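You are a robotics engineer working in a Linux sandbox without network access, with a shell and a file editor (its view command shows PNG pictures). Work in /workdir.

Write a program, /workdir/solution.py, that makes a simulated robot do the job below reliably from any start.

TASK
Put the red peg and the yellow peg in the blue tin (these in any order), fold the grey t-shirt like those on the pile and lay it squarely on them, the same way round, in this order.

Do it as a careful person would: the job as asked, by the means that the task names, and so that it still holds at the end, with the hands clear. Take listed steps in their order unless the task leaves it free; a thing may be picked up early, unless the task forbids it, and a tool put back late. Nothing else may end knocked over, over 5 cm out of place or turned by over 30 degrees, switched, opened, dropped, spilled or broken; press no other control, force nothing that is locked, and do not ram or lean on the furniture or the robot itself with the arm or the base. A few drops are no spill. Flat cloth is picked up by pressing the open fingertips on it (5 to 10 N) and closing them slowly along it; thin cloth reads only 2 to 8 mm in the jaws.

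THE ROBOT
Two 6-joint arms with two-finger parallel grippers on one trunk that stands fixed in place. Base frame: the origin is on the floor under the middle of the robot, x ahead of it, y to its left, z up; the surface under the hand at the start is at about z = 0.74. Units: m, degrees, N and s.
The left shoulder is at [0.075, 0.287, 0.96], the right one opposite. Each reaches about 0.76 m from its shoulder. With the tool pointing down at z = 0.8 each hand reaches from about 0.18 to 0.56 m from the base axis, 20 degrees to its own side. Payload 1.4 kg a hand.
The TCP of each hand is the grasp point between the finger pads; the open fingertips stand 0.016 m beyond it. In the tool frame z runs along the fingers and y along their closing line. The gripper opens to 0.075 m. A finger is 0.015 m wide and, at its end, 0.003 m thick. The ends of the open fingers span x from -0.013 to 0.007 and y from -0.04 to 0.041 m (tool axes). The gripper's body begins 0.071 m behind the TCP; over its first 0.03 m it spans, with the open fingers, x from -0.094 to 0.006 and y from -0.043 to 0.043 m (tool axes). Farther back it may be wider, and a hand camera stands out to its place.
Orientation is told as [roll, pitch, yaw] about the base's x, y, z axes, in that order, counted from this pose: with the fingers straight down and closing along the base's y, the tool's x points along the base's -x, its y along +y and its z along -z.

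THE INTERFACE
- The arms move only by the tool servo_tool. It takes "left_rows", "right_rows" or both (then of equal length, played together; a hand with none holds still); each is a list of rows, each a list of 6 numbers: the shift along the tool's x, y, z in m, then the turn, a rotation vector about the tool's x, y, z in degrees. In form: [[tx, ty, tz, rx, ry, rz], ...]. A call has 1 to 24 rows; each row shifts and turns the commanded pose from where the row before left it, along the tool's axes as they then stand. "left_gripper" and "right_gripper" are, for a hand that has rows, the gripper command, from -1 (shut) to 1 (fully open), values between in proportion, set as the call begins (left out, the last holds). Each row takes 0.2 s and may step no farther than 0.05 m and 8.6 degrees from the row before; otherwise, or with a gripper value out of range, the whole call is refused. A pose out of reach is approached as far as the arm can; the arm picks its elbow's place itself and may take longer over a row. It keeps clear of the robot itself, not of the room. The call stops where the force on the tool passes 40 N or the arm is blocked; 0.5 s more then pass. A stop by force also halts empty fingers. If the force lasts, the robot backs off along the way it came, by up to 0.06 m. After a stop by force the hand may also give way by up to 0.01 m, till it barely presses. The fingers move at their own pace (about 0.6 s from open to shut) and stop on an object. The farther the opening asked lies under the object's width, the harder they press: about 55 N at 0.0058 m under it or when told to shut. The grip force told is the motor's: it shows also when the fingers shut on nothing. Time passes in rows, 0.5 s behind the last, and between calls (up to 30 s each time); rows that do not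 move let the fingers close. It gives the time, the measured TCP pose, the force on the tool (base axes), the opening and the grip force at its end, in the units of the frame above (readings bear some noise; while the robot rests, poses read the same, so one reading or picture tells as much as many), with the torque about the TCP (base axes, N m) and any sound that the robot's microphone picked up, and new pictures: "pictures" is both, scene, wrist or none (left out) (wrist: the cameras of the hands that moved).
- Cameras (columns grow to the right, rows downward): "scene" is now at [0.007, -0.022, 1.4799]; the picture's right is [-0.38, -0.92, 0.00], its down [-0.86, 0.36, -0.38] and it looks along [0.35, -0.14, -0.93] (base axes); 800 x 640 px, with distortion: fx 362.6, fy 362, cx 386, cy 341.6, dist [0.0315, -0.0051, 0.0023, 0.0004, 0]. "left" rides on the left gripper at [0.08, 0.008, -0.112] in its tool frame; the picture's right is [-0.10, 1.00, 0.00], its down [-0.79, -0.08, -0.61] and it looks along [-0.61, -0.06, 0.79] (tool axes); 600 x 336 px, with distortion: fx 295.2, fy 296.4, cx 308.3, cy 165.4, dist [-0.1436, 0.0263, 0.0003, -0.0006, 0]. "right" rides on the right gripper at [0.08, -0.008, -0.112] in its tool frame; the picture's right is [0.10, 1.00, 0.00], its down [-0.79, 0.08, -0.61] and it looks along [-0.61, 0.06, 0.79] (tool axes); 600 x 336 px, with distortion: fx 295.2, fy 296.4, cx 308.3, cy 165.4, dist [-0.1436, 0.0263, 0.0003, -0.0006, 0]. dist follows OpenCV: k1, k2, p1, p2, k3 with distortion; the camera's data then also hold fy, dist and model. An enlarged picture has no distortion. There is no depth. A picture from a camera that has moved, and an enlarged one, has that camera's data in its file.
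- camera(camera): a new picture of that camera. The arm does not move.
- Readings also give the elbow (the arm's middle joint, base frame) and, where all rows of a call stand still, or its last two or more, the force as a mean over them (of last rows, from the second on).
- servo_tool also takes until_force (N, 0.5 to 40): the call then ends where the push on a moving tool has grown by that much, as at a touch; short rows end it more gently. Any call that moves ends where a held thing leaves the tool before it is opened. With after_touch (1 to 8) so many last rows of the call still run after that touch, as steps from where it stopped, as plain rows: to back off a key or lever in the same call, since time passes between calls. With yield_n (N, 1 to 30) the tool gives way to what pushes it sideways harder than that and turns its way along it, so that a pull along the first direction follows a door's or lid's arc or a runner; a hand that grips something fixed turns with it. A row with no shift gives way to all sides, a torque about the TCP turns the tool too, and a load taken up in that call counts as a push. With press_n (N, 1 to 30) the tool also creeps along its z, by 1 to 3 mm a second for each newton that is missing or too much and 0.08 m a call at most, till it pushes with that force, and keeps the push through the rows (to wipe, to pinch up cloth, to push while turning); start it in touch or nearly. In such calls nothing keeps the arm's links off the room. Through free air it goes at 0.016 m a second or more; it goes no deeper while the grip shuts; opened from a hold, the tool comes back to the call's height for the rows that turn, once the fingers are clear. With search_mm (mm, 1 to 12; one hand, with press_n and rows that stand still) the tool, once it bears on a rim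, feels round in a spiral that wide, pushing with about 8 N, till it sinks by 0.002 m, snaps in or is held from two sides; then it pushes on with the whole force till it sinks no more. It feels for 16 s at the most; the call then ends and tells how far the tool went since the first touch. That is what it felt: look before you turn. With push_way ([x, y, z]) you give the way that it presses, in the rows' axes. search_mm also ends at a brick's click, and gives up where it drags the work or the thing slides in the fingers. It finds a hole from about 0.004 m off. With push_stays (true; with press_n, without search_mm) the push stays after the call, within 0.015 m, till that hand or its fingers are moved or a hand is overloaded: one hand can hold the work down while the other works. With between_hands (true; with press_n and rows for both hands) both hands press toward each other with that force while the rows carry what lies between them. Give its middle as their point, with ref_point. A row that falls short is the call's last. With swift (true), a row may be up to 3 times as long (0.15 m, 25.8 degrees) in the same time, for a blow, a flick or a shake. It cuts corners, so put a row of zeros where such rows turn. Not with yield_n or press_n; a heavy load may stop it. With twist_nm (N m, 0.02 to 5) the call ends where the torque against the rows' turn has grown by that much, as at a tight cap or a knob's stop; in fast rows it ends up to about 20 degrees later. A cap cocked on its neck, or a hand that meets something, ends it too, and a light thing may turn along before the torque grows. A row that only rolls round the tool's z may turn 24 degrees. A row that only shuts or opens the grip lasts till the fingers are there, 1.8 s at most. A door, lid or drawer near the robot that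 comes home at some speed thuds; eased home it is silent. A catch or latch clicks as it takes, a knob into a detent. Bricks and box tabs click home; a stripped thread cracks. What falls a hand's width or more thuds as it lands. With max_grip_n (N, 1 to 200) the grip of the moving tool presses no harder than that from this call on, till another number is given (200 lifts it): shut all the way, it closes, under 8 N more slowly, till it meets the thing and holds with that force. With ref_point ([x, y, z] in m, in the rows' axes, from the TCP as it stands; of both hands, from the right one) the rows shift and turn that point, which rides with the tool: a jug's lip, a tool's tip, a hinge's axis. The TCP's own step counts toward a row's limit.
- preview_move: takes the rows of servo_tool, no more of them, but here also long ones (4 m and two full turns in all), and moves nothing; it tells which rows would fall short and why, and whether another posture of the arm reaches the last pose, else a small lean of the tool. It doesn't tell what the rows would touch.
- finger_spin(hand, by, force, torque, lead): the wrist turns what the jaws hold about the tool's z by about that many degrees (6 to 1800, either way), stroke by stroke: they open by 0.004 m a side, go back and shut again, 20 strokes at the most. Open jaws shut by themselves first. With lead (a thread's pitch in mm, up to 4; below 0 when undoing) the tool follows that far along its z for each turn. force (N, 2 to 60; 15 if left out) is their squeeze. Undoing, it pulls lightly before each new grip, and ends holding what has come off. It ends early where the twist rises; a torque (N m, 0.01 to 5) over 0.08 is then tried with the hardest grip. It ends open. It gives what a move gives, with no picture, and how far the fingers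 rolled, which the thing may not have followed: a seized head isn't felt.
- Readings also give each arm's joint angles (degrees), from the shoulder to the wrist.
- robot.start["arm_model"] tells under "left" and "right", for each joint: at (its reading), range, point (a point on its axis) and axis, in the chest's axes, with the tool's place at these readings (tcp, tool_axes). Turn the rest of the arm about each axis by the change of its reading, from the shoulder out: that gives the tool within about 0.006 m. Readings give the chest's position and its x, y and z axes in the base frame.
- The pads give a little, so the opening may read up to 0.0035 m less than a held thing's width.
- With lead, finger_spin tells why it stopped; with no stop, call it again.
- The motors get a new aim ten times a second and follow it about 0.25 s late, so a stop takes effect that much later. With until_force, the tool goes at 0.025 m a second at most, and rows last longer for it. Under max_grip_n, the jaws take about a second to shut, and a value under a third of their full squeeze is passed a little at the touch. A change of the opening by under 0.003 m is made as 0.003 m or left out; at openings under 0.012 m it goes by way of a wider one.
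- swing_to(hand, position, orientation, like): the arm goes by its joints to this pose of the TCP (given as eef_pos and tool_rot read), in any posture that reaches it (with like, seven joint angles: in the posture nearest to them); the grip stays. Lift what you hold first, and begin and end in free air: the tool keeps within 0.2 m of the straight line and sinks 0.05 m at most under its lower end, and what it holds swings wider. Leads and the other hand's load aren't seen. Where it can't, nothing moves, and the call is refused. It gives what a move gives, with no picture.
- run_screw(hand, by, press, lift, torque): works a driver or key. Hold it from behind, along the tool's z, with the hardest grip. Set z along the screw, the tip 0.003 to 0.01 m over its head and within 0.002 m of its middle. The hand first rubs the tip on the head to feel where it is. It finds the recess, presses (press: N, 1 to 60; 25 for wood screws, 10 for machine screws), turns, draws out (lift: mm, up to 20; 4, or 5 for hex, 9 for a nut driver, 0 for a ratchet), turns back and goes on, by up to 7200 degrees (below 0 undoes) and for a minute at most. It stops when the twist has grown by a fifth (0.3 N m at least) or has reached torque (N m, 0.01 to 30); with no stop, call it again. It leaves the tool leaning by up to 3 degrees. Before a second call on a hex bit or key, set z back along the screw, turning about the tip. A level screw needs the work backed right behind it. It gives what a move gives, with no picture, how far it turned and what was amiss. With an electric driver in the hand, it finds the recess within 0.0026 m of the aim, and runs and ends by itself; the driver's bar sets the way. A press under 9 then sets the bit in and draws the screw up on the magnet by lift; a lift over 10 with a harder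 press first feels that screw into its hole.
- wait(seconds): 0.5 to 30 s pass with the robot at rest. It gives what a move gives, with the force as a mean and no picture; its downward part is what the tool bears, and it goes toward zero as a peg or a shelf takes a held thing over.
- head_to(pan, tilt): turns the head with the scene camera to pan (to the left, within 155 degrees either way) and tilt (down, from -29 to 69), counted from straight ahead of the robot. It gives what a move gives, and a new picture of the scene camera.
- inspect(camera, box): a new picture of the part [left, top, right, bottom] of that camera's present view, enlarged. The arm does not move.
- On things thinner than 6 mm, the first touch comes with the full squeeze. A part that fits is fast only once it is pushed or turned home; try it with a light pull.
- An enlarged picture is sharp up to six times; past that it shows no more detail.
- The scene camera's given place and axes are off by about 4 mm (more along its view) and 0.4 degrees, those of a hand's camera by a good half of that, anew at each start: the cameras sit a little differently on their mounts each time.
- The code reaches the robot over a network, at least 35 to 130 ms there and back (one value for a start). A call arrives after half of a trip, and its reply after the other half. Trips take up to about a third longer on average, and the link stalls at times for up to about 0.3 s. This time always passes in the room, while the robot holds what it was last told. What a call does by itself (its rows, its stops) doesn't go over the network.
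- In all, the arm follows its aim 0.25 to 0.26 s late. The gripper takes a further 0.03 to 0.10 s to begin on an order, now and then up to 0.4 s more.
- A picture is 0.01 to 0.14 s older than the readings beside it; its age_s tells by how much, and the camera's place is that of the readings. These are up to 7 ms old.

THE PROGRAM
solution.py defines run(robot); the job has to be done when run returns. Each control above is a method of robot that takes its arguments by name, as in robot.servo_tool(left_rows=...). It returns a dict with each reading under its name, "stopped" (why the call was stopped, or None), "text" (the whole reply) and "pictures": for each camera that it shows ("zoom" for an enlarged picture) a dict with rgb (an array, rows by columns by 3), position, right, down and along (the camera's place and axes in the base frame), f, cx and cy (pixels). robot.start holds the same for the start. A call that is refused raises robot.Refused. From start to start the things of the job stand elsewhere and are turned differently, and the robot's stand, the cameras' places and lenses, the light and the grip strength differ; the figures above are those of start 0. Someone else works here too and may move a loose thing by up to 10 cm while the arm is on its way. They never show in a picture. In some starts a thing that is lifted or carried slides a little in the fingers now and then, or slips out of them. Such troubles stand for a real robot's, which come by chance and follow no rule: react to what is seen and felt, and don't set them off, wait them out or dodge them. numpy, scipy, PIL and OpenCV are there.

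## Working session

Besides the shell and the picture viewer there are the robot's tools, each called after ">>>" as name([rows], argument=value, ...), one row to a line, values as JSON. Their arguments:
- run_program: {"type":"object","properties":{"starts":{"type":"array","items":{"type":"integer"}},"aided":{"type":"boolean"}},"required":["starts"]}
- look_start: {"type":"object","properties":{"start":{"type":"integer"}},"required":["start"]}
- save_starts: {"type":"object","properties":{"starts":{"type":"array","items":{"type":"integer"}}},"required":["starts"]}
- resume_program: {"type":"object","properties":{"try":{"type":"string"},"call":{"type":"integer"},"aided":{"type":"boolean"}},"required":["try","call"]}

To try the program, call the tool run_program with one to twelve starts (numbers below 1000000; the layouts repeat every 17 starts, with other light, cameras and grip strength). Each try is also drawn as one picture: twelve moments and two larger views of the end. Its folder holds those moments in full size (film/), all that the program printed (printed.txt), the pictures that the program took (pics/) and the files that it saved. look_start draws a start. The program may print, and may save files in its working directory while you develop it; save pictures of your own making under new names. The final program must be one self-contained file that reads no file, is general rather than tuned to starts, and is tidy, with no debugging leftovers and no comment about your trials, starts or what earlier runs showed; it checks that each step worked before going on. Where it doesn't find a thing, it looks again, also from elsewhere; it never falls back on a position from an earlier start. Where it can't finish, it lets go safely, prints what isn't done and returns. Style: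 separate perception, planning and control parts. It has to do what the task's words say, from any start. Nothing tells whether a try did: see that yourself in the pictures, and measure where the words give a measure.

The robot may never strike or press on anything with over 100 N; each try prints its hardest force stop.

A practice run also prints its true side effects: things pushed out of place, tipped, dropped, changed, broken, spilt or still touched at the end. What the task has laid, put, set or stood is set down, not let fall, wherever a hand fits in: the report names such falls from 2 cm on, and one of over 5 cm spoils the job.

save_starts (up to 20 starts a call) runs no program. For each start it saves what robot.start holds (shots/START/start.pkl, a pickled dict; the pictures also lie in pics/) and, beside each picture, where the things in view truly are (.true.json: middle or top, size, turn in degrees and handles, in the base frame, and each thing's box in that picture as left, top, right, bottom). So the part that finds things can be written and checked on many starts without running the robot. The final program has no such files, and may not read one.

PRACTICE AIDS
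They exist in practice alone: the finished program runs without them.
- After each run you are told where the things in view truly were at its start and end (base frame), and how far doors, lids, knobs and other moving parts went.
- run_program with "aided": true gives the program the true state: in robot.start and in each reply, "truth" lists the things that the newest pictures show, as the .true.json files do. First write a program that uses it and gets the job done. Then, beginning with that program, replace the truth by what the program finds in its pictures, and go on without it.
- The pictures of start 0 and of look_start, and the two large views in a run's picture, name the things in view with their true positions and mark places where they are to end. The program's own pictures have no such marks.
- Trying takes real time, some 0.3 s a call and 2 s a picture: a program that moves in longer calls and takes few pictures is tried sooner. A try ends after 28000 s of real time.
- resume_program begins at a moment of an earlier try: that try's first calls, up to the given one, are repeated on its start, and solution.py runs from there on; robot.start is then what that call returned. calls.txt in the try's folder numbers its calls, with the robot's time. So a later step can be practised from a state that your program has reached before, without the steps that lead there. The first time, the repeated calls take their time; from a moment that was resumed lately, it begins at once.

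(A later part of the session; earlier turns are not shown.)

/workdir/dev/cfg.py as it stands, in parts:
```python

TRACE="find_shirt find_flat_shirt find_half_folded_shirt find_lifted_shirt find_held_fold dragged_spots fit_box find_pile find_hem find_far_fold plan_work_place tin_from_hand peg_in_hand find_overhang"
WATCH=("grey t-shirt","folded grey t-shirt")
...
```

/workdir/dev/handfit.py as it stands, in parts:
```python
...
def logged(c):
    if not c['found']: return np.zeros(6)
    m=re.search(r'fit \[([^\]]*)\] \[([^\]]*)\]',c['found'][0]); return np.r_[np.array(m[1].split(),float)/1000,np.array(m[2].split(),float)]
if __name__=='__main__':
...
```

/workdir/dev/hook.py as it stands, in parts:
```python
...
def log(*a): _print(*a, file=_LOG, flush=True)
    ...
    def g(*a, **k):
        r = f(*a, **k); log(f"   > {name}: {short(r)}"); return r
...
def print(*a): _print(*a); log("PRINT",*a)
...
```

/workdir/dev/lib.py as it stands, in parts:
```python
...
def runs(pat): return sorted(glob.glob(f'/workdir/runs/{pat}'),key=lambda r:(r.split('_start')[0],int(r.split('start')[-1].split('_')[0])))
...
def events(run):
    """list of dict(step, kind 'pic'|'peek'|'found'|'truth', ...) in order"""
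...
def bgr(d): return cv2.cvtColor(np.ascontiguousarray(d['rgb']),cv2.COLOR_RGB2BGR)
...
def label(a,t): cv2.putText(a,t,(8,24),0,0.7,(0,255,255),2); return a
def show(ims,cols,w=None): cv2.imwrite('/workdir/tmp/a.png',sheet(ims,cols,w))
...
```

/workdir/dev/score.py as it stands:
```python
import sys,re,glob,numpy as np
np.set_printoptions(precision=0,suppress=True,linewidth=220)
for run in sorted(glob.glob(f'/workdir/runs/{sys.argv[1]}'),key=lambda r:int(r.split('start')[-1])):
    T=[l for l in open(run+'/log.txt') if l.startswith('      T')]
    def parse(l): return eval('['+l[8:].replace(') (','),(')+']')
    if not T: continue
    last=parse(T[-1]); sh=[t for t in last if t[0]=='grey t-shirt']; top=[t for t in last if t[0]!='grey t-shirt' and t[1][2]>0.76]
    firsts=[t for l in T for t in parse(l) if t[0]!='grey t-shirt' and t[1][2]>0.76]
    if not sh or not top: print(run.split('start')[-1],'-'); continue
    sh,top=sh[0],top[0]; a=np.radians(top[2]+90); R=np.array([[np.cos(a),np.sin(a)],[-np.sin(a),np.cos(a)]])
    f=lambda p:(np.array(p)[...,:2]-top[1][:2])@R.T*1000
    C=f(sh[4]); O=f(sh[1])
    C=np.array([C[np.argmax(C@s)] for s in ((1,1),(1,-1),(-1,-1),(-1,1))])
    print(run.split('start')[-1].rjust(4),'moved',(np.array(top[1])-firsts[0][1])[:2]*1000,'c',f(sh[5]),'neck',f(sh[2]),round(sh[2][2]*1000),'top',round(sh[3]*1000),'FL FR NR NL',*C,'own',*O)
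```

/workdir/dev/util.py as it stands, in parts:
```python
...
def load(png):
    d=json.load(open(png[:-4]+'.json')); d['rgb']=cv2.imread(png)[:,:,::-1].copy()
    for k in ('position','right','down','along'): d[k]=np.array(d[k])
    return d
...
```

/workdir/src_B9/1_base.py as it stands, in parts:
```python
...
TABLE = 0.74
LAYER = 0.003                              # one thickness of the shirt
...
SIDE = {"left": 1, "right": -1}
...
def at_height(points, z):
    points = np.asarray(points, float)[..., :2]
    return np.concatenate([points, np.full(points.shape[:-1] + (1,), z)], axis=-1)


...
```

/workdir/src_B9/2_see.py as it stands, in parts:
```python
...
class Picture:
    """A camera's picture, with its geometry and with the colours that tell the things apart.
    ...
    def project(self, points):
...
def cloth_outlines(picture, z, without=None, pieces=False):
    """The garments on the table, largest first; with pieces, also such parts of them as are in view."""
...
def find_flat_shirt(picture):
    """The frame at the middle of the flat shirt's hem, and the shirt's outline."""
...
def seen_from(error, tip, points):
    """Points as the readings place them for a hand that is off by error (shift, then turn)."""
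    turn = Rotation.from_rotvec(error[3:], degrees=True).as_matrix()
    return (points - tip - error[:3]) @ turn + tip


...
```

```bash
cd /workdir; python dev/score.py '055_start*'; awk '/== 2/,0' runs/055_start9/log.txt | cut -c1-220 | head -40
```

```text
   1 moved [0. 0.] c [-12.   3.] neck [89. -4.] 787 top 816 FL FR NR NL [123. 113.] [123. -97.] [-116.  -93.] [-115.  104.] own [123.  46.] [121. -33.] [-8. 40.] [-6. 20.]
   3 moved [0. 0.] c [-15.  -2.] neck [ 82. -20.] 787 top 821 FL FR NR NL [129. 102.] [ 119. -105.] [-125.  -94.] [-113.  102.] own [121.  39.] [118. -45.] [-23.   9.] [-7. 23.]
   6 moved [0. 0.] c [-21. 404.] neck [198. 450.] 742 top 764 FL FR NR NL [ 77. 659.] [159. 162.] [-239.  176.] [-307.  520.] own [-239.  176.] [-307.  520.] [ 50. 671.] [159. 162.]
   9 moved [0. 0.] c [167. 301.] neck [390. 281.] 742 top 747 FL FR NR NL [317. 563.] [269.  16.] [-108.  142.] [-76. 505.] own [-108.  142.] [-76. 505.] [317. 563.] [269.  16.]
  10 moved [0. 0.] c [-22. -11.] neck [ 81. -24.] 787 top 815 FL FR NR NL [117.  95.] [ 108. -114.] [-128. -103.] [-125.   93.] own [112.  28.] [107. -53.] [-11.  37.] [-16. -64.]
  11 moved [0. 0.] c [-14.  -5.] neck [ 97. -18.] 788 top 821 FL FR NR NL [116.  94.] [ 116. -106.] [-116.  -96.] [-120.   85.] own [111.  17.] [111. -34.] [-21.  46.] [-37. -32.]
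  13 moved [0. 0.] c [-14.  -0.] neck [ 90. -10.] 787 top 816 FL FR NR NL [125.  98.] [ 118. -104.] [-117.  -92.] [-115.  100.] own [111.  20.] [116. -41.] [-19.  45.] [-24. -31.]
  14 moved [0. 0.] c [-11. -14.] neck [ 91. -35.] 789 top 824 FL FR NR NL [126.  90.] [ 114. -111.] [-118.  -92.] [-111.   84.] own [122.  24.] [115. -41.] [-27.  15.] [ 5. 39.]
  15 moved [0. 0.] c [-12.   2.] neck [92. -5.] 787 top 815 FL FR NR NL [124. 104.] [117. -98.] [-115.  -93.] [-108.  111.] own [119.  35.] [116. -26.] [-22.  39.] [11. 45.]
  16 moved [0. 0.] c [-9. -3.] neck [ 94. -15.] 787 top 819 FL FR NR NL [123. 109.] [ 123. -102.] [-118.  -96.] [-106.  101.] own [121.  46.] [122. -37.] [-28.  17.] [  0. -29.]
  25 moved [0. 0.] c [-8. -5.] neck [ 99. -11.] 787 top 815 FL FR NR NL [121. 105.] [126. -95.] [-105. -103.] [-115.   91.] own [115.  31.] [124. -38.] [-1. 41.] [ 9. 26.]
  41 moved [0. 0.] c [-7. -4.] neck [108.  -6.] 789 top 813 FL FR NR NL [110. 104.] [114. -97.] [-108.  -99.] [-118.   93.] own [108.  33.] [108. -36.] [-1. 49.] [ 21. -62.]
== 2 fold the shirt's left side in; after call 52; tin=Box([0.6643 0.1259],-0.2,[0.104 0.094]) shirt=None bundle=None pile=None
 53    0.0 camer pic:scene 
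   > find_shirt: Outline(area 0.1887)
 54    0.0 inspe pic:zoom 
   > find_shirt: Outline(area 0.1890)
   > find_flat_shirt: (Frame([ 0.1913 -0.1803],0.4), Outline(area 0.1890))
   > plan_work_place: Frame([0.2558 0.036 ],-16.0)
 55   77.0 servo r24 [ 0.28  -0.036  0.855] [ -3. -23.  -0.] F[-3. -2.  0.] w34.1 g0 
 56   78.1 servo r3 [ 0.25  -0.012  0.785] [  1. -25.  -1.] F[-0. -0.  0.] w34.1 g0 
      d r[-3. -5.  4.]
 57   79.2 wait 
 58    0.0 camer pic:right 
   > fit [19. -8. 15.] [-7.6  1.1  2.8] 92 0.37
PRINT While trying to fold the shirt's left side in: the shirt is not where it was seen.
 59   80.2 servo l1 [0.25  0.42  0.984] [21. 10. -0.] F[-1. -2. -1.] w39.8 g0 
 60   81.6 servo l4 [0.25  0.422 1.052] [21. 22. -0.] F[ 0. -0. -1.] w39.8 g0 
      d l[0. 2. 1.]
 61   82.5 servo r1 [ 0.253 -0.009  0.782] [  1. -25.  -0.] F[-2. -2.  1.] w40.1 g0 
 62   83.9 servo r4 [ 0.256 -0.009  0.843] [  1. -24.   0.] F[ 1.  0. -0.] w40.1 g0 
      d r[ 2.  0. -7.]
 63   89.3 servo l24 [0.248 0.416 0.988] [19. 10. -1.] F[-0. -0. -0.] w39.8 g0 r24 [ 0.095 -0.565  0.971] [-85.   8.  -1.] F[ 0. -1.  1.] w40.1 g0 
 64   90.2 servo l2 [0.248 0.416 0.985] [19. 10. -1.] F[-0. -0.  1.] w39.8 g0 r2 [ 0.063 -0.567  0.975] [-89.  10.  -1.] F[-0. -1. -0.] w40.1 g0 
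      d l[-2. -4.  0.] r[-7.  3. 10.]
 65    0.0 inspe pic:zoom 
   > find_shirt: Outline(area 0.1892)
 66    0.0 inspe pic:zoom 
   > find_shirt: Outline(area 0.1891)
   > find_flat_shirt: (Frame([ 0.1913 -0.1803],0.4), Outline(area 0.1891))
   > plan_work_place: Frame([0.2558 0.036 ],-16.0)
 67   96.0 servo r24 [ 0.277 -0.037  0.853] [ -2. -23.  -0.] F[-3. -1.  0.] w34.1 g0 
 68   97.2 servo r3 [ 0.248 -0.012  0.783] [  1. -25.  -2.] F[0. 0. 0.] w34.1 g0 
      d r[-5. -5.  2.]
 69   98.3 wait 
 70    0.0 camer pic:right 
   > fit [19. -5. 18.] [-9.5  1.6  3.6] 92 0.49
PRINT While trying to fold the shirt's left side in: the shirt is not where it was seen.
 71   99.3 servo r1 [ 0.251 -0.009  0.779] [  1. -24.  -1.] F[-2. -1.  1.] w40.1 g0 
 72  100.7 servo r4 [ 0.253 -0.009  0.841] [  1. -24.  -0.] F[ 0. -0. -1.] w40.1 g0 
      d r[ 1.  0. -6.]
 73  106.2 servo r24 [ 0.093 -0.565  0.968] [-85.   8.  -1.] F[ 0. -2.  1.] w40.1 g0 
```

```bash
cd /workdir; awk '/== 2/,0' runs/055_start6/log.txt | cut -c1-200 | head -75
```

```text
== 2 fold the shirt's left side in; after call 57; tin=Box([0.6532 0.1781],11.9,[0.104 0.094]) shirt=None bundle=None pile=None
 58    0.0 camer pic:scene 
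   > find_shirt: Outline(area 0.1889)
 59    0.0 inspe pic:zoom 
   > find_shirt: Outline(area 0.1895)
   > find_flat_shirt: (Frame([ 0.1948 -0.1707],-0.1), Outline(area 0.1895))
   > plan_work_place: Frame([0.2344 0.0373],-9.0)
 60   85.0 servo r24 [ 0.285 -0.029  0.86 ] [ -3. -22.   0.] F[-2. -2. -1.] w34.2 g0 
 61   86.2 servo r3 [ 0.256 -0.003  0.788] [  0. -25.  -1.] F[-0. -1.  1.] w34.2 g0 
      d r[-2. -5.  6.]
 62   87.3 wait 
 63    0.0 camer pic:right 
   > fit [12. 16. -3.] [ 1.2 -2.6 -4.2] 93 0.97
 64   88.9 servo r4 [ 0.212 -0.014  0.759] [  3. -28.  -3.] F[ 0. -1.  1.] w34.2 g0 
      d r[1. 0. 1.]
 65   90.3 servo r4 [ 0.205 -0.014  0.745] [  3. -30.  -3.] F[ 1.  0. 10.] w34.2 g0 P 
      d r[-6. -1. -1.]
 66   91.2 servo r2 [ 0.205 -0.014  0.745] [  3. -30.  -3.] F[2. 0. 9.] w34.2 g0 P 
 67   96.8 servo r1 [ 0.204 -0.016  0.746] [  2. -30.  -3.] F[ 1. -1.  8.] w12.5 g1 P 
 68   98.1 servo r1 [ 0.203 -0.016  0.746] [  2. -31.  -4.] F[-1. -3.  8.] w1.9 g54 
 69  102.7 servo l19 [0.559 0.094 0.792] [-19.  21.  -0.] F[-0.  0.  1.] w34.6 g0 
      d l[-7. -3.  5.]
 70  103.8 wait 
 71    0.0 camer pic:left 
   > fit [14.  8. -3.] [ 2.   3.3 -0.6] 95 1.0
 72  105.1 servo l3 [0.551 0.092 0.751] [-17.  25.  -2.] F[ 3. -1. -1.] w34.6 g0 
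      d l[-2.  3. -7.]
 73  106.5 servo l4 [0.551 0.09  0.746] [-17.  26.  -2.] F[-1.  0. 11.] w34.2 g0 P 
      d l[-1.  1. -0.]
 74  107.5 servo l2 [0.551 0.09  0.747] [-17.  26.  -2.] F[-4.  2.  8.] w34.2 g0 P 
 75  113.1 servo l1 [0.556 0.085 0.746] [-17.  27.  -3.] F[-2.  1.  8.] w12.2 g0 P 
 76  114.1 servo l1 [0.556 0.085 0.746] [-17.  27.  -3.] F[-2.  2.  8.] w1.0 g54 
 77  115.1 servo l2 [0.553 0.091 0.751] [-16.  25.  -5.] F[-0. -0. -2.] w33.9 g0 
      d l[-1. -2. -8.]
 78  116.5 servo l4 [0.553 0.093 0.746] [-17.  25.  -5.] F[-3.  0. 11.] w33.9 g0 P 
      d l[-2. -0. -1.]
 79  117.5 servo l2 [0.553 0.092 0.746] [-17.  25.  -5.] F[-6.  2.  9.] w33.9 g0 P 
 80  118.5 servo l1 [0.555 0.099 0.746] [-18.  25.  -3.] F[-1.  2.  9.] w12.2 g0 P 
 81  119.5 servo l1 [0.557 0.102 0.746] [-18.  26.  -2.] F[-4.  4.  6.] w0.0 g41 
 82  120.5 servo l2 [0.55  0.082 0.754] [-17.  26.  -2.] F[ 3. -2. -1.] w33.9 g0 
      d l[-3. -8. -5.]
 83  121.5 servo l2 [0.552 0.089 0.758] [-17.  26.  -0.] F[ 3. -2. -1.] w33.9 g0 
      d l[-1. -1.  0.]
 84  123.0 servo l4 [0.551 0.091 0.745] [-17.  25.   0.] F[-1.  0. 13.] w33.9 g0 P 
      d l[-2.  1. -3.]
 85  124.0 servo l2 [0.551 0.091 0.745] [-17.  25.   0.] F[-4.  2. 10.] w33.9 g0 P 
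 86  125.0 servo l1 [0.552 0.091 0.745] [-17.  25.   0.] F[-2. -0.  7.] w12.2 g0 P 
 87  126.2 servo l1 [0.553 0.09  0.745] [-17.  26.   0.] F[-4.  1.  7.] w0.0 g42 
PRINT While trying to fold the shirt's left side in: the left hand got no hold of the shirt.
 88  127.4 servo l1 [0.548 0.076 0.746] [-16.  26.  -3.] F[-4. -4.  9.] w39.4 g0 
 89  128.9 servo l4 [0.556 0.085 0.803] [-16.  26.  -0.] F[-0.  0. -1.] w40.0 g0 
      d l[  8.   9. -11.]
 90  129.7 servo r1 [ 0.202 -0.016  0.746] [  2. -31.  -4.] F[ 1. -1.  7.] w1.9 g54 
      d r[0. 0. 0.]
 91  130.7 servo r1 [ 0.203 -0.012  0.746] [  2. -31.  -2.] F[-1. -0.  7.] w40.0 g0 
 92  132.1 servo r4 [ 0.208 -0.01   0.801] [  4. -28.  -1.] F[ 0.  1. -2.] w40.0 g0 
      d r[  6.   2. -12.]
 93  137.5 servo l24 [0.284 0.421 0.98 ] [17. 12.  0.] F[1. 0. 1.] w40.0 g0 r24 [ 0.127 -0.562  0.969] [-81.   7.  -0.] F[-1. -2.  2.] w40.0 g0 
 94  138.7 servo l3 [0.251 0.426 0.992] [20. 10.  0.] F[ 1. -1. -1.] w40.0 g0 r3 [ 0.066 -0.569  0.977] [-89.  10.  -0.] F[ 0.  0. -2.] w40.0 g0 
      d l[1. 6. 7.] r[-4.  1. 12.]
 95    0.0 inspe pic:zoom 
      T ('grey t-shirt', [[0.171, -0.349, 0.742], [0.182, 0.004, 0.744], [0.55, 0.074, 0.748], [0.556, -0.447, 0.742]], [0.656, -0.173, 0.742], 0.763, [[0.585, 0.058, 0.746], [0.182, 0.004, 0.744], [0
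   > find_shirt: Outline(area 0.1820)
 96    0.0 inspe pic:zoom 
   > find_shirt: Outline(area 0.1820)
   > find_flat_shirt: (Frame([ 0.1833 -0.1582],-1.3), Outline(area 0.1820))
   > plan_work_place: Frame([0.2344 0.0373],-9.0)
 97  144.4 servo r24 [ 0.275 -0.018  0.852] [ -4. -22.  -1.] F[-2. -1.  0.] w33.9 g0 
 98  145.7 servo r3 [0.245 0.007 0.783] [ -1. -25.  -1.] F[-0. -1.  1.] w33.9 g0 
      d r[-5. -6.  2.]
 99  146.8 wait 
100    0.0 camer pic:right 
   > fit [10. 17. -5.] [ 1.5 -2.3 -4.2] 93 0.88
101  148.1 servo r3 [ 0.206 -0.003  0.759] [  2. -27.  -4.] F[1. 0. 1.] w33.9 g0 
      d r[ 1.  0. -0.]
```

```bash
cd /workdir; cat dev/lib.py; ls runs/055_start9/pics | head -60 | tr '\n' ' '; cat dev/handcases.py | head -50
```

```text
import sys,re,glob; sys.path.insert(0,'/workdir/dev')
from util import *
for _f in sorted(glob.glob('/workdir/src/[1-3]_*.py')): exec(open(_f).read())
np.set_printoptions(precision=3,suppress=True,linewidth=220)
def runs(pat): return sorted(glob.glob(f'/workdir/runs/{pat}'),key=lambda r:(r.split('_start')[0],int(r.split('start')[-1].split('_')[0])))
def name(run): return run.split('start')[-1]
def events(run):
    """list of dict(step, kind 'pic'|'peek'|'found'|'truth', ...) in order"""
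    files={c:sorted(glob.glob(f'{run}/pics/*_{c}.png')) for c in ('zoom','scene','left','right')}
    for c in ('scene','left','right'): files[c]=[f for f in files[c] if '/000_' not in f]
    tips={}; k={c:0 for c in files}; step=None; out=[]; last=None
    for l in open(run+'/log.txt'):
        if l.startswith('=='): step=l.split()[1].strip(';')
        for h,v in re.findall(r' ([lr])\d+ \[([^\]]*)\]',l if 'servo' in l else ''): tips[{'l':'left','r':'right'}[h]]=np.array(v.split(),float)
        m=re.search(r'pic:(\w+)',l)
        if m and k[m[1]]<len(files[m[1]]):
            last=dict(step=step,cam=m[1],file=files[m[1]][k[m[1]]],found=[],tips=dict(tips),peek=None,truth=last and last['truth']); k[m[1]]+=1; out.append(last)
        elif l.startswith('PEEK'): last['peek']=eval(l[5:])
        elif l.startswith('   >') and last: last['found'].append(l[5:].strip())
        elif l.startswith('      T') and last: last['truth']=eval('['+l[8:].replace(') (','),(')+']')
    return out
def fr(t): return Frame(np.array(t[:2]),t[2])
def bgr(d): return cv2.cvtColor(np.ascontiguousarray(d['rgb']),cv2.COLOR_RGB2BGR)
def dots(a,p,pts,z,col,r=1):
    for q in p.project(at_height(pts,z)): cv2.circle(a,tuple(map(int,q)),r,col,-1)
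def poly(a,p,pts,z,col): cv2.polylines(a,[np.int32(p.project(at_height(pts,z)))],True,col,1)
def label(a,t): cv2.putText(a,t,(8,24),0,0.7,(0,255,255),2); return a
def show(ims,cols,w=None): cv2.imwrite('/workdir/tmp/a.png',sheet(ims,cols,w))
def outline_near(picture, places, z):
    outlines=[o for o in cloth_outlines(picture,z) if signed_distance(o.contour,places).min()<0.05]
    return min(outlines,key=lambda o:np.linalg.norm(o.middle-np.reshape(places,(-1,2)),axis=1).min(),default=None)
000_left.json 000_left.png 000_right.json 000_right.png 000_scene.json 000_scene.png 002_scene.json 002_scene.png 003_zoom.json 003_zoom.png 004_zoom.json 004_zoom.png 005_zoom.json 005_zoom.png 006_zoom.json 006_zoom.png 010_left.json 010_left.png 020_left.json 020_left.png 031_zoom.json 031_zoom.png 032_zoom.json 032_zoom.png 033_zoom.json 033_zoom.png 034_zoom.json 034_zoom.png 035_zoom.json 035_zoom.png 036_zoom.json 036_zoom.png 040_left.json 040_left.png 050_left.json 050_left.png 061_zoom.json 061_zoom.png 062_zoom.json 062_zoom.png 063_scene.json 063_scene.png 064_zoom.json 064_zoom.png 069_right.json 069_right.png 078_zoom.json 078_zoom.png 079_zoom.json 079_zoom.png 084_right.json 084_right.png 090_zoom.json 090_zoom.png 091_zoom.json 091_zoom.png 096_right.json 096_right.png 102_zoom.json 102_zoom.png exec(open('/workdir/dev/lib.py').read())
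import pickle
from multiprocessing import Pool
def cases(r):
    out=[]; ev=events(r); scene=None; ol=None
    for e in ev:
        if e['cam'] in('zoom','scene') and e['found'] and e['step'] in '2347' and re.match('find_(flat|half|bundle)',e['found'][0]) and 'None' not in e['found'][0]: scene=e; ol=None
        if e['cam'] in SIDE and e['found'] and e['found'][0].startswith('fit') or (e['cam'] in SIDE and e['step'] in '234' and not e['peek']):
            if ol is None:
                p=Picture(load(scene['file']))
                if scene['step']=='2': ol=find_flat_shirt(p)[1]
                else:
                    z=TABLE+{'3':1,'4':2,'7':3}[scene['step']]*LAYER
                    c=np.array(re.search(r'\[([^\]]*)\]',scene['found'][0])[1].split(),float)+([0.25,0] if scene['step']=='3' else 0)
                    ol=outline_near(p,c,z)
            out.append(dict(name=r.split('/')[-1].replace('_start',':'),step=e['step'],hand=e['cam'],file=e['file'],tip=e['tips'][e['cam']],contour=ol.contour,edge=ol.edge,z=ol.z,scene=scene['file'],found=e['found']))
    return out
if __name__=='__main__':
    R=[r for p in sys.argv[1:] for r in runs(p)]
    with Pool(4) as P: C=sum(P.map(cases,R),[])
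    pickle.dump(C,open('/workdir/tmp/handcases.pkl','wb')); print(len(C))
```

```bash
cd /workdir; cat > dev/handview.py <<'E'
exec(open('/workdir/dev/lib.py').read())
def hand_cases(r):
    """every hand picture of the cloth steps with the outline that it was matched with"""
    out=[]; scene=None
    for e in events(r):
        if e['cam'] in('zoom','scene') and e['step'] in '23457' and any(f.startswith(('find_shirt','find_flat','find_half')) for f in e['found']): scene=e; ol=None
        if e['cam'] in SIDE and e['step'] in '2347' and not e['peek']:
            if ol is None:
                p=Picture(load(scene['file']))
                if e['step']=='2': ol=find_flat_shirt(p)[1]
                else:
                    z=TABLE+{'3':1,'4':2,'7':3}[e['step']]*LAYER
                    area=float(re.search(r'area ([\d.]+)',' '.join(scene['found']))[1])
                    ol=min(cloth_outlines(p,z),key=lambda o:abs(o.area-area))
            out.append(dict(name=r.split('/')[-1].replace('_start',':'),step=e['step'],hand=e['cam'],file=e['file'],tip=e['tips'][e['cam']],contour=ol.contour,edge=ol.edge,z=ol.z,found=e['found'],truth=scene['truth']))
    return out
RADIUS={'2':0.4,'3':0.4,'4':0.25,'7':0.2}
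def draw(c,err=None):
    d=load(c['file']); p=Picture(d); a=bgr(d)
    pts=at_height(c['edge'][np.linalg.norm(c['edge']-c['tip'][:2],axis=1)<RADIUS[c['step']]],c['z'])
    for q in p.project(pts): cv2.circle(a,tuple(map(int,q)),1,(0,0,255),-1)
    if err is not None:
        for q in p.project(seen_from(err,c['tip'],pts)): cv2.circle(a,tuple(map(int,q)),1,(0,255,255),-1)
    return label(a,f"{c['name']} s{c['step']} {c['hand'][0]}")
def logged(c):
    m=re.match(r'fit \[([^\]]*)\] \[([^\]]*)\]',c['found'][0]) if c['found'] else None
    return m and np.r_[np.array(m[1].split(),float)/1000,np.array(m[2].split(),float)]
if __name__=='__main__':
    ims=[]
    for spec in sys.argv[1:]:
        r,idx=spec.split('/')
        C=hand_cases(runs(r)[0])
        for i in idx.split(','):
            c=C[int(i)]; print(c['name'],c['step'],c['hand'],c['found']); ims.append(draw(c,logged(c)))
    show(ims,2)
E
python dev/handview.py 055_start9/0,1 055_start14/0,1,2 055_start6/1
```

```text
055:9 2 right ['fit [19. -8. 15.] [-7.6  1.1  2.8] 92 0.37']
055:9 2 right ['fit [19. -5. 18.] [-9.5  1.6  3.6] 92 0.49']
055:14 2 right ['fit [16. -5. 14.] [-7.3  0.8  4.9] 93 0.37']
055:14 2 right ['fit [17. -5. 16.] [-8.4  1.   5. ] 91 0.43']
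055:14 2 right ['fit [17. -4. 17.] [-10.3   1.2   5.3] 89 0.55']
055:6 2 left ['fit [14.  8. -3.] [ 2.   3.3 -0.6] 95 1.0']
```

View /workdir/tmp/a.png

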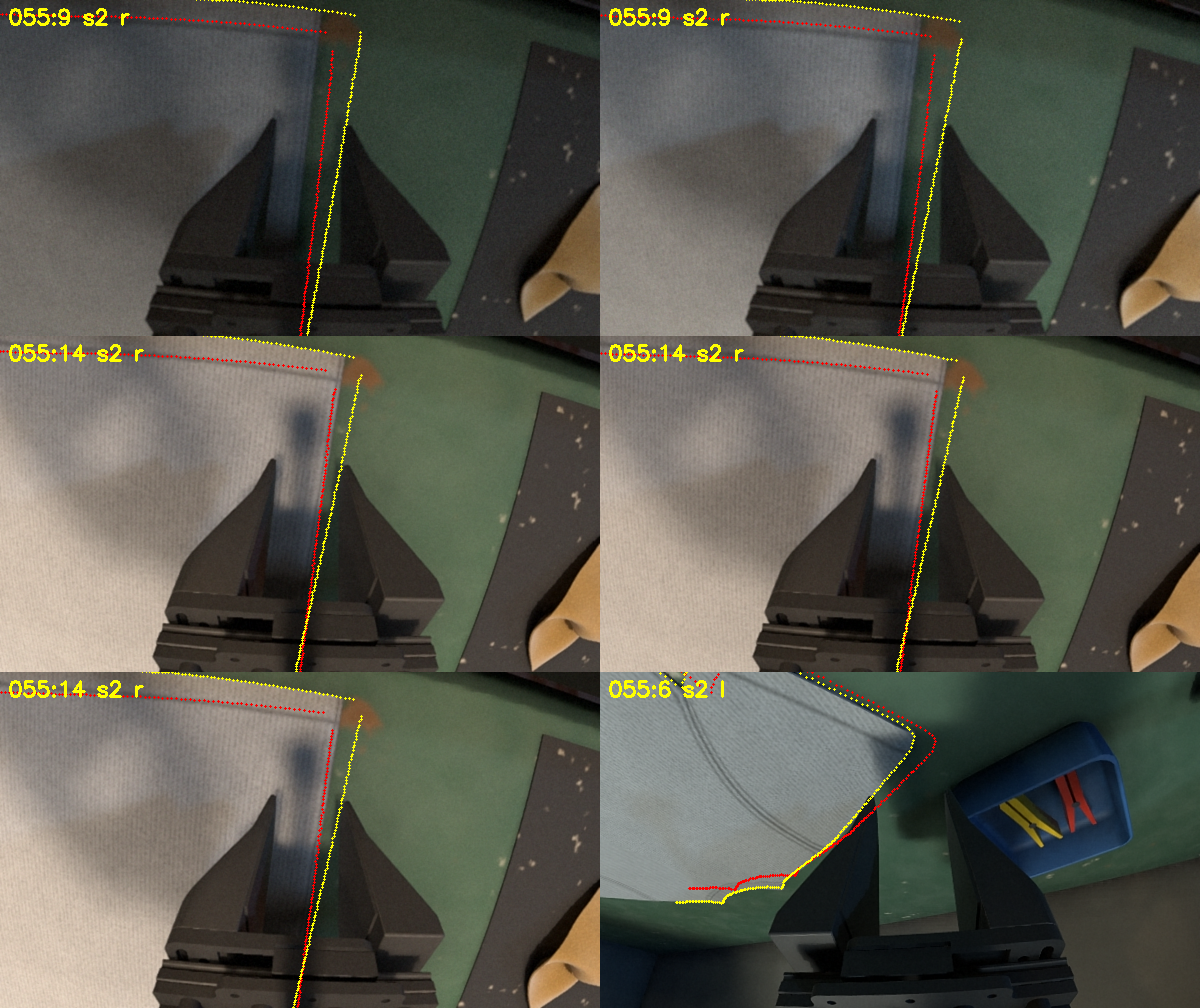

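```bash
cd /workdir; awk '/== 2/,0' runs/055_start6/log.txt | grep -E "fit|PRINT|g[345][0-9]|   T |l4.* P|find_flat" | cut -c1-190; python dev/handview.py 055_start6/1,3,5,7,9,10
```

```text
   > find_flat_shirt: (Frame([ 0.1948 -0.1707],-0.1), Outline(area 0.1895))
   > fit [12. 16. -3.] [ 1.2 -2.6 -4.2] 93 0.97
 68   98.1 servo r1 [ 0.203 -0.016  0.746] [  2. -31.  -4.] F[-1. -3.  8.] w1.9 g54 
   > fit [14.  8. -3.] [ 2.   3.3 -0.6] 95 1.0
 73  106.5 servo l4 [0.551 0.09  0.746] [-17.  26.  -2.] F[-1.  0. 11.] w34.2 g0 P 
 76  114.1 servo l1 [0.556 0.085 0.746] [-17.  27.  -3.] F[-2.  2.  8.] w1.0 g54 
 78  116.5 servo l4 [0.553 0.093 0.746] [-17.  25.  -5.] F[-3.  0. 11.] w33.9 g0 P 
 81  119.5 servo l1 [0.557 0.102 0.746] [-18.  26.  -2.] F[-4.  4.  6.] w0.0 g41 
 84  123.0 servo l4 [0.551 0.091 0.745] [-17.  25.   0.] F[-1.  0. 13.] w33.9 g0 P 
 87  126.2 servo l1 [0.553 0.09  0.745] [-17.  26.   0.] F[-4.  1.  7.] w0.0 g42 
PRINT While trying to fold the shirt's left side in: the left hand got no hold of the shirt.
 90  129.7 servo r1 [ 0.202 -0.016  0.746] [  2. -31.  -4.] F[ 1. -1.  7.] w1.9 g54 
      T ('grey t-shirt', [[0.171, -0.349, 0.742], [0.182, 0.004, 0.744], [0.55, 0.074, 0.748], [0.556, -0.447, 0.742]], [0.656, -0.173, 0.742], 0.763, [[0.585, 0.058, 0.746], [0.182, 0.004, 
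   > find_flat_shirt: (Frame([ 0.1833 -0.1582],-1.3), Outline(area 0.1820))
   > fit [10. 17. -5.] [ 1.5 -2.3 -4.2] 93 0.88
105  152.5 servo r1 [ 0.196 -0.005  0.746] [  1. -30.  -4.] F[4. 1. 8.] w2.6 g54 
   > fit [11. 17.  1.] [ 1.5  5.9 -1.2] 108 0.77
112  162.7 servo l4 [0.548 0.086 0.746] [-18.  28.  -1.] F[-2.  1. 15.] w33.9 g0 P 
115  165.7 servo l1 [0.55  0.088 0.747] [-18.  28.  -0.] F[-2.  2.  6.] w0.0 g41 
117  168.1 servo l4 [0.545 0.082 0.747] [-18.  28.  -3.] F[-3.  0. 10.] w33.9 g0 P 
120  171.1 servo l1 [0.548 0.09  0.746] [-19.  28.  -1.] F[-1.  4.  8.] w0.0 g42 
123  174.5 servo l4 [0.544 0.082 0.746] [-18.  27.   2.] F[-6.  4. 13.] w33.9 g0 P 
126  177.5 servo l1 [0.543 0.076 0.747] [-18.  28.   0.] F[-4.  1.  8.] w0.0 g41 
PRINT While trying to fold the shirt's left side in: the left hand got no hold of the shirt.
129  180.9 servo r1 [ 0.196 -0.005  0.746] [  1. -30.  -4.] F[2. 0. 6.] w2.6 g54 
      T ('grey t-shirt', [[0.162, -0.341, 0.742], [0.176, 0.01, 0.744], [0.553, 0.08, 0.752], [0.547, -0.442, 0.742]], [0.65, -0.17, 0.742], 0.764, [[0.176, 0.01, 0.744], [0.162, -0.341, 0.7
   > find_flat_shirt: (Frame([ 0.1767 -0.1498],-1.9), Outline(area 0.1792))
   > fit [11. 16. -5.] [ 1.9 -2.6 -4.5] 92 0.86
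   > fit [12. 14. -0.] [ 1.5  5.2 -0.7] 109 0.74
150  218.8 servo l4 [0.546 0.092 0.746] [-19.  28.  -1.] F[-3.  0. 11.] w33.9 g0 P 
153  221.8 servo l1 [0.549 0.096 0.747] [-19.  28.   0.] F[-4.  3.  6.] w0.0 g41 
156  225.3 servo l4 [0.54  0.09  0.746] [-19.  27.  -4.] F[-5.  3. 13.] w33.9 g0 P 
159  228.3 servo l1 [0.544 0.098 0.747] [-20.  27.  -1.] F[2. 2. 7.] w0.0 g42 
162  231.9 servo l4 [0.539 0.087 0.745] [-19.  27.   1.] F[-3.  1. 12.] w33.9 g0 P 
165  234.9 servo l1 [0.539 0.082 0.746] [-19.  27.   0.] F[-2. -1.  8.] w0.0 g37 
PRINT While trying to fold the shirt's left side in: the left hand got no hold of the shirt.
      T ('grey t-shirt', [[0.152, -0.33, 0.742], [0.17, 0.016, 0.745], [0.547, 0.087, 0.747], [0.535, -0.436, 0.742]], [0.642, -0.165, 0.742], 0.762, [[0.17, 0.016, 0.745], [0.152, -0.33, 0.
   > find_flat_shirt: (Frame([ 0.1684 -0.1392],-2.6), Outline(area 0.1759))
   > fit [10. 19. -1.] [ 2.3 -1.9 -4.2] 97 0.74
183  262.2 servo r1 [0.188 0.012 0.747] [ -1. -29.  -5.] F[-0. -3.  8.] w1.9 g54 
   > fit [ 9. 19.  1.] [ 1.6  5.4 -1. ] 112 0.78
189  271.4 servo l4 [0.546 0.093 0.746] [-19.  28.  -1.] F[-6.  2. 12.] w33.9 g0 P 
192  274.5 servo l1 [0.549 0.096 0.747] [-20.  29.  -0.] F[0. 2. 5.] w0.0 g38 
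195  277.9 servo l4 [0.539 0.091 0.746] [-20.  27.  -3.] F[-7.  1. 11.] w33.9 g0 P 
198  280.9 servo l1 [0.544 0.1   0.746] [-20.  28.  -1.] F[-0.  2. 10.] w0.0 g41 
201  284.3 servo l4 [0.537 0.09  0.746] [-20.  27.   2.] F[-5.  2. 11.] w33.9 g0 P 
204  287.3 servo l1 [0.538 0.085 0.746] [-19.  27.   0.] F[-2. -2.  6.] w0.0 g42 
PRINT While trying to fold the shirt's left side in: the left hand got no hold of the shirt.
207  290.5 servo r1 [0.188 0.012 0.747] [ -1. -29.  -5.] F[ 2. -0.  6.] w1.9 g54 
      T ('grey t-shirt', [[0.147, -0.324, 0.742], [0.165, 0.023, 0.742], [0.548, 0.087, 0.749], [0.53, -0.434, 0.742]], [0.638, -0.163, 0.742], 0.764, [[0.165, 0.023, 0.742], [0.147, -0.324,
   > find_flat_shirt: (Frame([ 0.1651 -0.1343],-2.9), Outline(area 0.1746))
   > fit [10. 17. -3.] [ 2.  -2.  -4.8] 94 0.78
222  314.4 servo r1 [0.183 0.017 0.746] [ -1. -30.  -5.] F[-2. -2.  8.] w1.9 g54 
   > fit [13. 13. -0.] [ 1.6  5.2 -1.5] 109 0.76
228  323.7 servo l4 [0.537 0.102 0.746] [-19.  28.  -1.] F[-4.  1. 13.] w33.9 g0 P 
231  326.7 servo l1 [0.541 0.104 0.747] [-19.  28.  -0.] F[-0.  2.  4.] w0.0 g36 
233  329.1 servo l4 [0.533 0.098 0.746] [-20.  27.  -4.] F[-6.  2. 14.] w33.9 g0 P 
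236  332.1 servo l1 [0.537 0.105 0.746] [-20.  27.  -1.] F[-1.  3.  7.] w0.0 g41 
239  335.6 servo l4 [0.531 0.098 0.745] [-20.  27.   2.] F[-3.  2. 13.] w33.9 g0 P 
242  338.6 servo l1 [0.531 0.093 0.747] [-19.  27.   0.] F[ 0. -2.  8.] w0.0 g41 
PRINT While trying to fold the shirt's left side in: the left hand got no hold of the shirt.
245  342.1 servo r1 [0.182 0.017 0.746] [ -1. -30.  -5.] F[3. 0. 8.] w1.9 g54 
      T ('grey t-shirt', [[0.141, -0.319, 0.742], [0.158, 0.032, 0.742], [0.541, 0.092, 0.749], [0.524, -0.428, 0.742]], [0.631, -0.158, 0.742], 0.764, [[0.158, 0.032, 0.742], [0.141, -0.319
   > find_flat_shirt: (Frame([ 0.1583 -0.1299],-2.8), Outline(area 0.1725))
   > fit [14.  2. 12.] [-9.3  1.3 -0.5] 87 0.3
PRINT While trying to fold the shirt's left side in: the shirt is not where it was seen.
PRINT GAVE UP fold the shirt's left side in
055:6 2 left ['fit [14.  8. -3.] [ 2.   3.3 -0.6] 95 1.0']
055:6 2 left ['fit [11. 17.  1.] [ 1.5  5.9 -1.2] 108 0.77']
055:6 2 left ['fit [12. 14. -0.] [ 1.5  5.2 -0.7] 109 0.74']
055:6 2 left ['fit [ 9. 19.  1.] [ 1.6  5.4 -1. ] 112 0.78']
055:6 2 left ['fit [13. 13. -0.] [ 1.6  5.2 -1.5] 109 0.76']
055:6 2 right ['fit [14.  2. 12.] [-9.3  1.3 -0.5] 87 0.3']
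```

View /workdir/tmp/a.png

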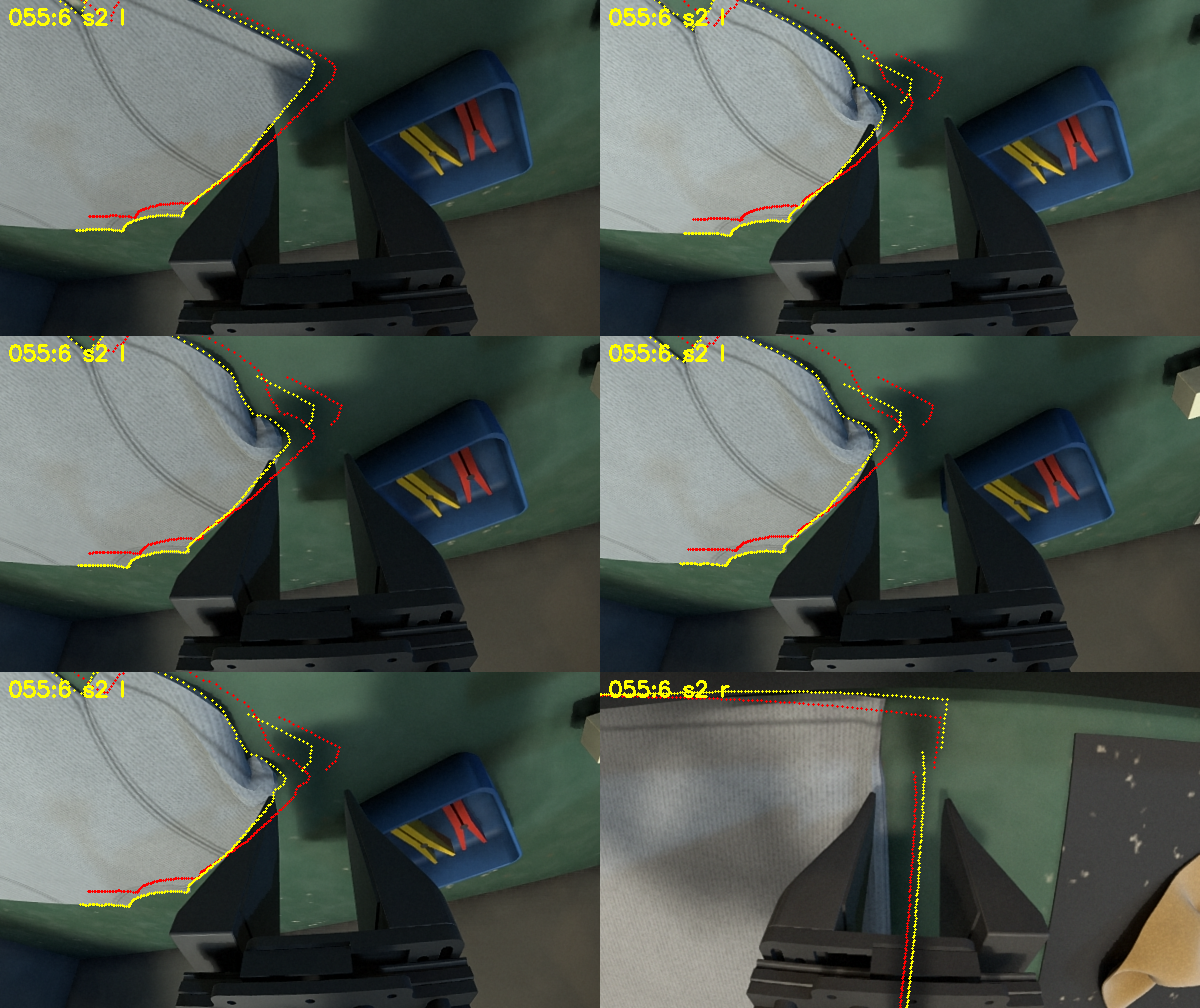

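```bash
cd /workdir; cat dev/holds.py; cat > dev/retries.py <<'E'
exec(open('/workdir/dev/lib.py').read())
from collections import Counter
tot=Counter(); W={}
for pat in sys.argv[1:]:
  for r in runs(pat):
    step=None; seq=None; prev=''; out=[]
    for l in open(r+'/log.txt'):
        if l.startswith('=='): step=l.split()[1]
        if step not in '2347': continue
        m=re.search(r'pic:(left|right)',l)
        if m: seq=[]; out.append((step,m[1][0],seq))
        if 'servo' in l:
            m=re.search(r'servo ([lr])1 .* w([\d.]+) g(\d+) *$',l.strip()+' ')
            if m and seq is not None and prev.rstrip().endswith('P') and len(re.findall(r' [lr]\d+ \[',l))==1 and float(m[2])<11: seq.append(float(m[2]))
            prev=l
        if l.startswith('PRINT') and 'slipped' in l:
            h='l' if 'left hand' in l else 'r'
            for o in out[::-1]:
                if o[1]==h: o[2].append('SLIP'); break
    for s,h,q in out:
        if not q: continue
        tot[s+h]+=1; W.setdefault(s+h,[]).append(q[0])
        if len(q)>1: print(r.split('/')[-1],s,h,q)
print(tot)
for k,v in sorted(W.items()): print(k,np.percentile([x for x in v if x!='SLIP'],[0,5,25,50,75,100]))
E
ls runs | sed 's/_.*//' | uniq | tail -22 | tr '\n' ' '; python dev/retries.py '04[0-9]_start*' '05[0-9]_start*'
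```

```text
exec(open('/workdir/dev/lib.py').read())
import collections
T=collections.defaultdict(list)
for pat in sys.argv[1:]:
  for r in runs(pat):
    step=None; fit=None; cur=None; n=0; rec={}
    for l in open(r+'/log.txt'):
        if l.startswith('=='): step=l.split()[1]; rec={}
        m=re.search(r'pic:(left|right)',l)
        if m: cur=m[1][0]; fit=np.zeros(3); n=0; prevP=False
        m=re.search(r'> fit \[([^\]]*)\] \[([^\]]*)\]',l)
        if m: fit=np.array(m[2].split(),float)
        ms=re.findall(r' ([lr])(\d+) \[([^\]]*)\] \[([^\]]*)\] F\[[^\]]*\] w([\d.]+) g(\d+)',l)
        if step in('2','3','4','7') and len(ms)==1 and ms[0][0]==cur:
            h,k,p,a,w,g=ms[0]; a=np.array(a.split(),float)
            if prevP and ' P' not in l and k=='1' and float(w)<12:
                roll=a[2]+fit[:2]@direction(a[0]); n+=1
                rec[h]=[r.split('/')[-1].replace('_start',':')+"'"*(n-1),roll,float(w),float(w)]; T[step+h].append(rec[h])
            prevP=l.rstrip().endswith(' P')
        elif ms and rec:
            for h,k,p,a,w,g in ms:
                if h in rec and float(w)<12 and len(rec)==(1 if step=='7' else 2): rec[h][3]=float(w)
for k in sorted(T): print(k,' '.join(f"{n[1:]}|{ro:+.1f}|{w}{'>'+str(e) if abs(e-w)>0.3 else ''}" for n,ro,w,e in sorted(T[k],key=lambda t:t[1])),'\n')
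032 033 034 035 036 037 039 040 041 043 044 045 046 047 048 049 050 051 052 053 054 055 Traceback (most recent call last):
  File "/workdir/dev/retries.py", line 9, in <module>
    if step not in '2347': continue
       ^^^^^^^^^^^^^^^^^^
TypeError: 'in <string>' requires string as left operand, not NoneType
```

```bash
cd /workdir; sed -i "s/if step not in '2347'/if step not in ('2','3','4','7')/" dev/retries.py; python dev/retries.py '04[0-9]_start*' '05[0-9]_start*'
```

```text
040_start2 4 l [0.0, 1.8]
040_start5 4 l [0.0, 1.8]
040_start8 2 r [0.0, 3.8]
040_start12 2 r [0.0, 0.0, 3.9]
040_start17 2 l [0.0, 2.6]
040_start22 4 l [0.0, 3.5]
040_start36 4 l [0.0, 2.0]
040_start39 4 r [0.0, 3.4]
041_start0 4 l [0.0, 2.1]
041_start0 4 r [0.0, 4.5]
041_start8 2 r [0.0, 4.0]
041_start12 2 r [0.0, 0.0, 3.9]
041_start12 3 r [1.8, 0.8]
041_start17 3 l [1.0, 2.2]
041_start24 4 r [0.0, 2.5]
043_start0 4 l [0.0, 2.3]
043_start2 4 r [1.0, 4.6]
043_start8 3 l [1.1, 'SLIP']
043_start12 3 l [0.0, 2.7]
043_start12 3 r [0.0, 0.8, 'SLIP']
043_start12 7 r [0.0, 0.0, 0.0]
043_start17 4 l [0.0, 0.0, 2.2]
044_start2 4 r [0.0, 3.8]
044_start4 4 l [0.0, 2.6]
044_start12 3 r [0.6, 1.6]
044_start17 4 l [0.0, 1.6]
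045_start0 4 l [0.0, 3.6]
045_start4 4 l [1.7, 'SLIP']
045_start4 4 r [0.0, 1.2, 'SLIP']
045_start17 4 l [0.0, 0.0, 2.6]
046_start0 4 l [0.0, 1.6]
046_start2 4 r [0.0, 1.8]
046_start4 4 l [0.0, 2.3]
046_start5 4 r [0.0, 2.2]
046_start8 4 r [2.1, 'SLIP']
046_start12 3 r [1.1, 1.8]
046_start12 4 r [0.0, 1.6]
046_start17 4 l [0.0, 1.6]
046_start17 4 r [0.0, 2.6]
046_start22 4 l [0.6, 3.5]
046_start36 4 r [0.0, 2.2]
046_start39 4 r [1.0, 0.0, 2.2]
050_start0 4 l [0.0, 3.9]
050_start4 4 l [0.0, 2.3]
050_start12 3 r [1.3, 1.1, 0.0]
050_start17 4 r [0.0, 0.0, 4.2]
050_start36 4 r [1.1, 1.7]
055_start6 2 l [1.0, 0.0, 0.0]
055_start6 2 l [0.0, 0.0, 0.0]
055_start6 2 l [0.0, 0.0, 0.0]
055_start6 2 l [0.0, 0.0, 0.0]
055_start6 2 l [0.0, 0.0, 0.0]
055_start14 2 r [0.0, 3.4]
055_start25 4 r [0.0, 2.9]
Counter({'2r': 98, '2l': 97, '4l': 95, '4r': 95, '3l': 93, '3r': 93, '7r': 88})
2l [0.  0.8 2.  2.6 3.2 4.1]
2r [0.    1.105 2.2   3.15  4.    4.7  ]
3l [0.  1.6 2.2 2.7 3.4 4.9]
3r [0.   1.26 2.   2.5  3.4  4.1 ]
4l [0.  0.  1.7 2.9 3.7 5.5]
4r [0.   0.   2.15 3.3  3.9  4.9 ]
7r [0.    4.305 5.5   6.2   6.7   7.5  ]
```

```bash
cd /workdir; cat > tmp/m.py <<'E'
exec(open('/workdir/dev/handview.py').read().split("if __name__")[0])
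ims=[]
for r in ('055_start9','055_start14'):
    c=hand_cases(runs(r)[0])[0]; d=load(c['file']); p=Picture(d); a=bgr(d)
    m=np.zeros_like(a); m[p.table]=(0,160,0); m[p.masks['orange']]=(0,120,255); m[p.masks['blue']]=(255,0,0); m[p.masks['red']]=(0,0,255);m[p.masks['yellow']]=(0,255,255)
    b=cv2.convertScaleAbs(a,alpha=1.8)
    ims+= [cv2.resize(x[0:150,250:450],None,fx=3,fy=3,interpolation=cv2.INTER_NEAREST) for x in (b,m)]
    s=cv2.GaussianBlur(np.float32(d['rgb']),(0,0),1.0); R,G,B=np.moveaxis(np.log(s+6),-1,0)
    g=G-(R+B)/2; t=p.table
    for nm,(x,y) in dict(stain=(345,28) if r.endswith('t9') else (358,38),cloth=(280,40),shade=(300,100),lit=(80,280),table=(420,80)).items():
        print(r,nm,np.round([g[y,x]-np.median(g[t]),(R-G)[y,x]-np.median((R-G)[t]),(G-B)[y,x]-np.median((G-B)[t]),R[y,x]],2))
show(ims,2)
E
python tmp/m.py
```

```text
055_start9 stain [-0.15  0.51  0.21  4.15]
055_start9 cloth [-0.2   0.19 -0.2   4.3 ]
055_start9 shade [-0.19  0.14 -0.24  4.23]
055_start9 lit [-0.18  0.24 -0.11  4.76]
055_start9 table [ 0.01 -0.01 -0.    4.03]
055_start14 stain [-0.16  0.48  0.17  4.82]
055_start14 cloth [-0.2   0.21 -0.19  5.05]
055_start14 shade [-0.2   0.09 -0.31  4.34]
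055_start14 lit [-0.19  0.22 -0.15  5.39]
055_start14 table [ 0.   -0.01  0.    4.59]
```

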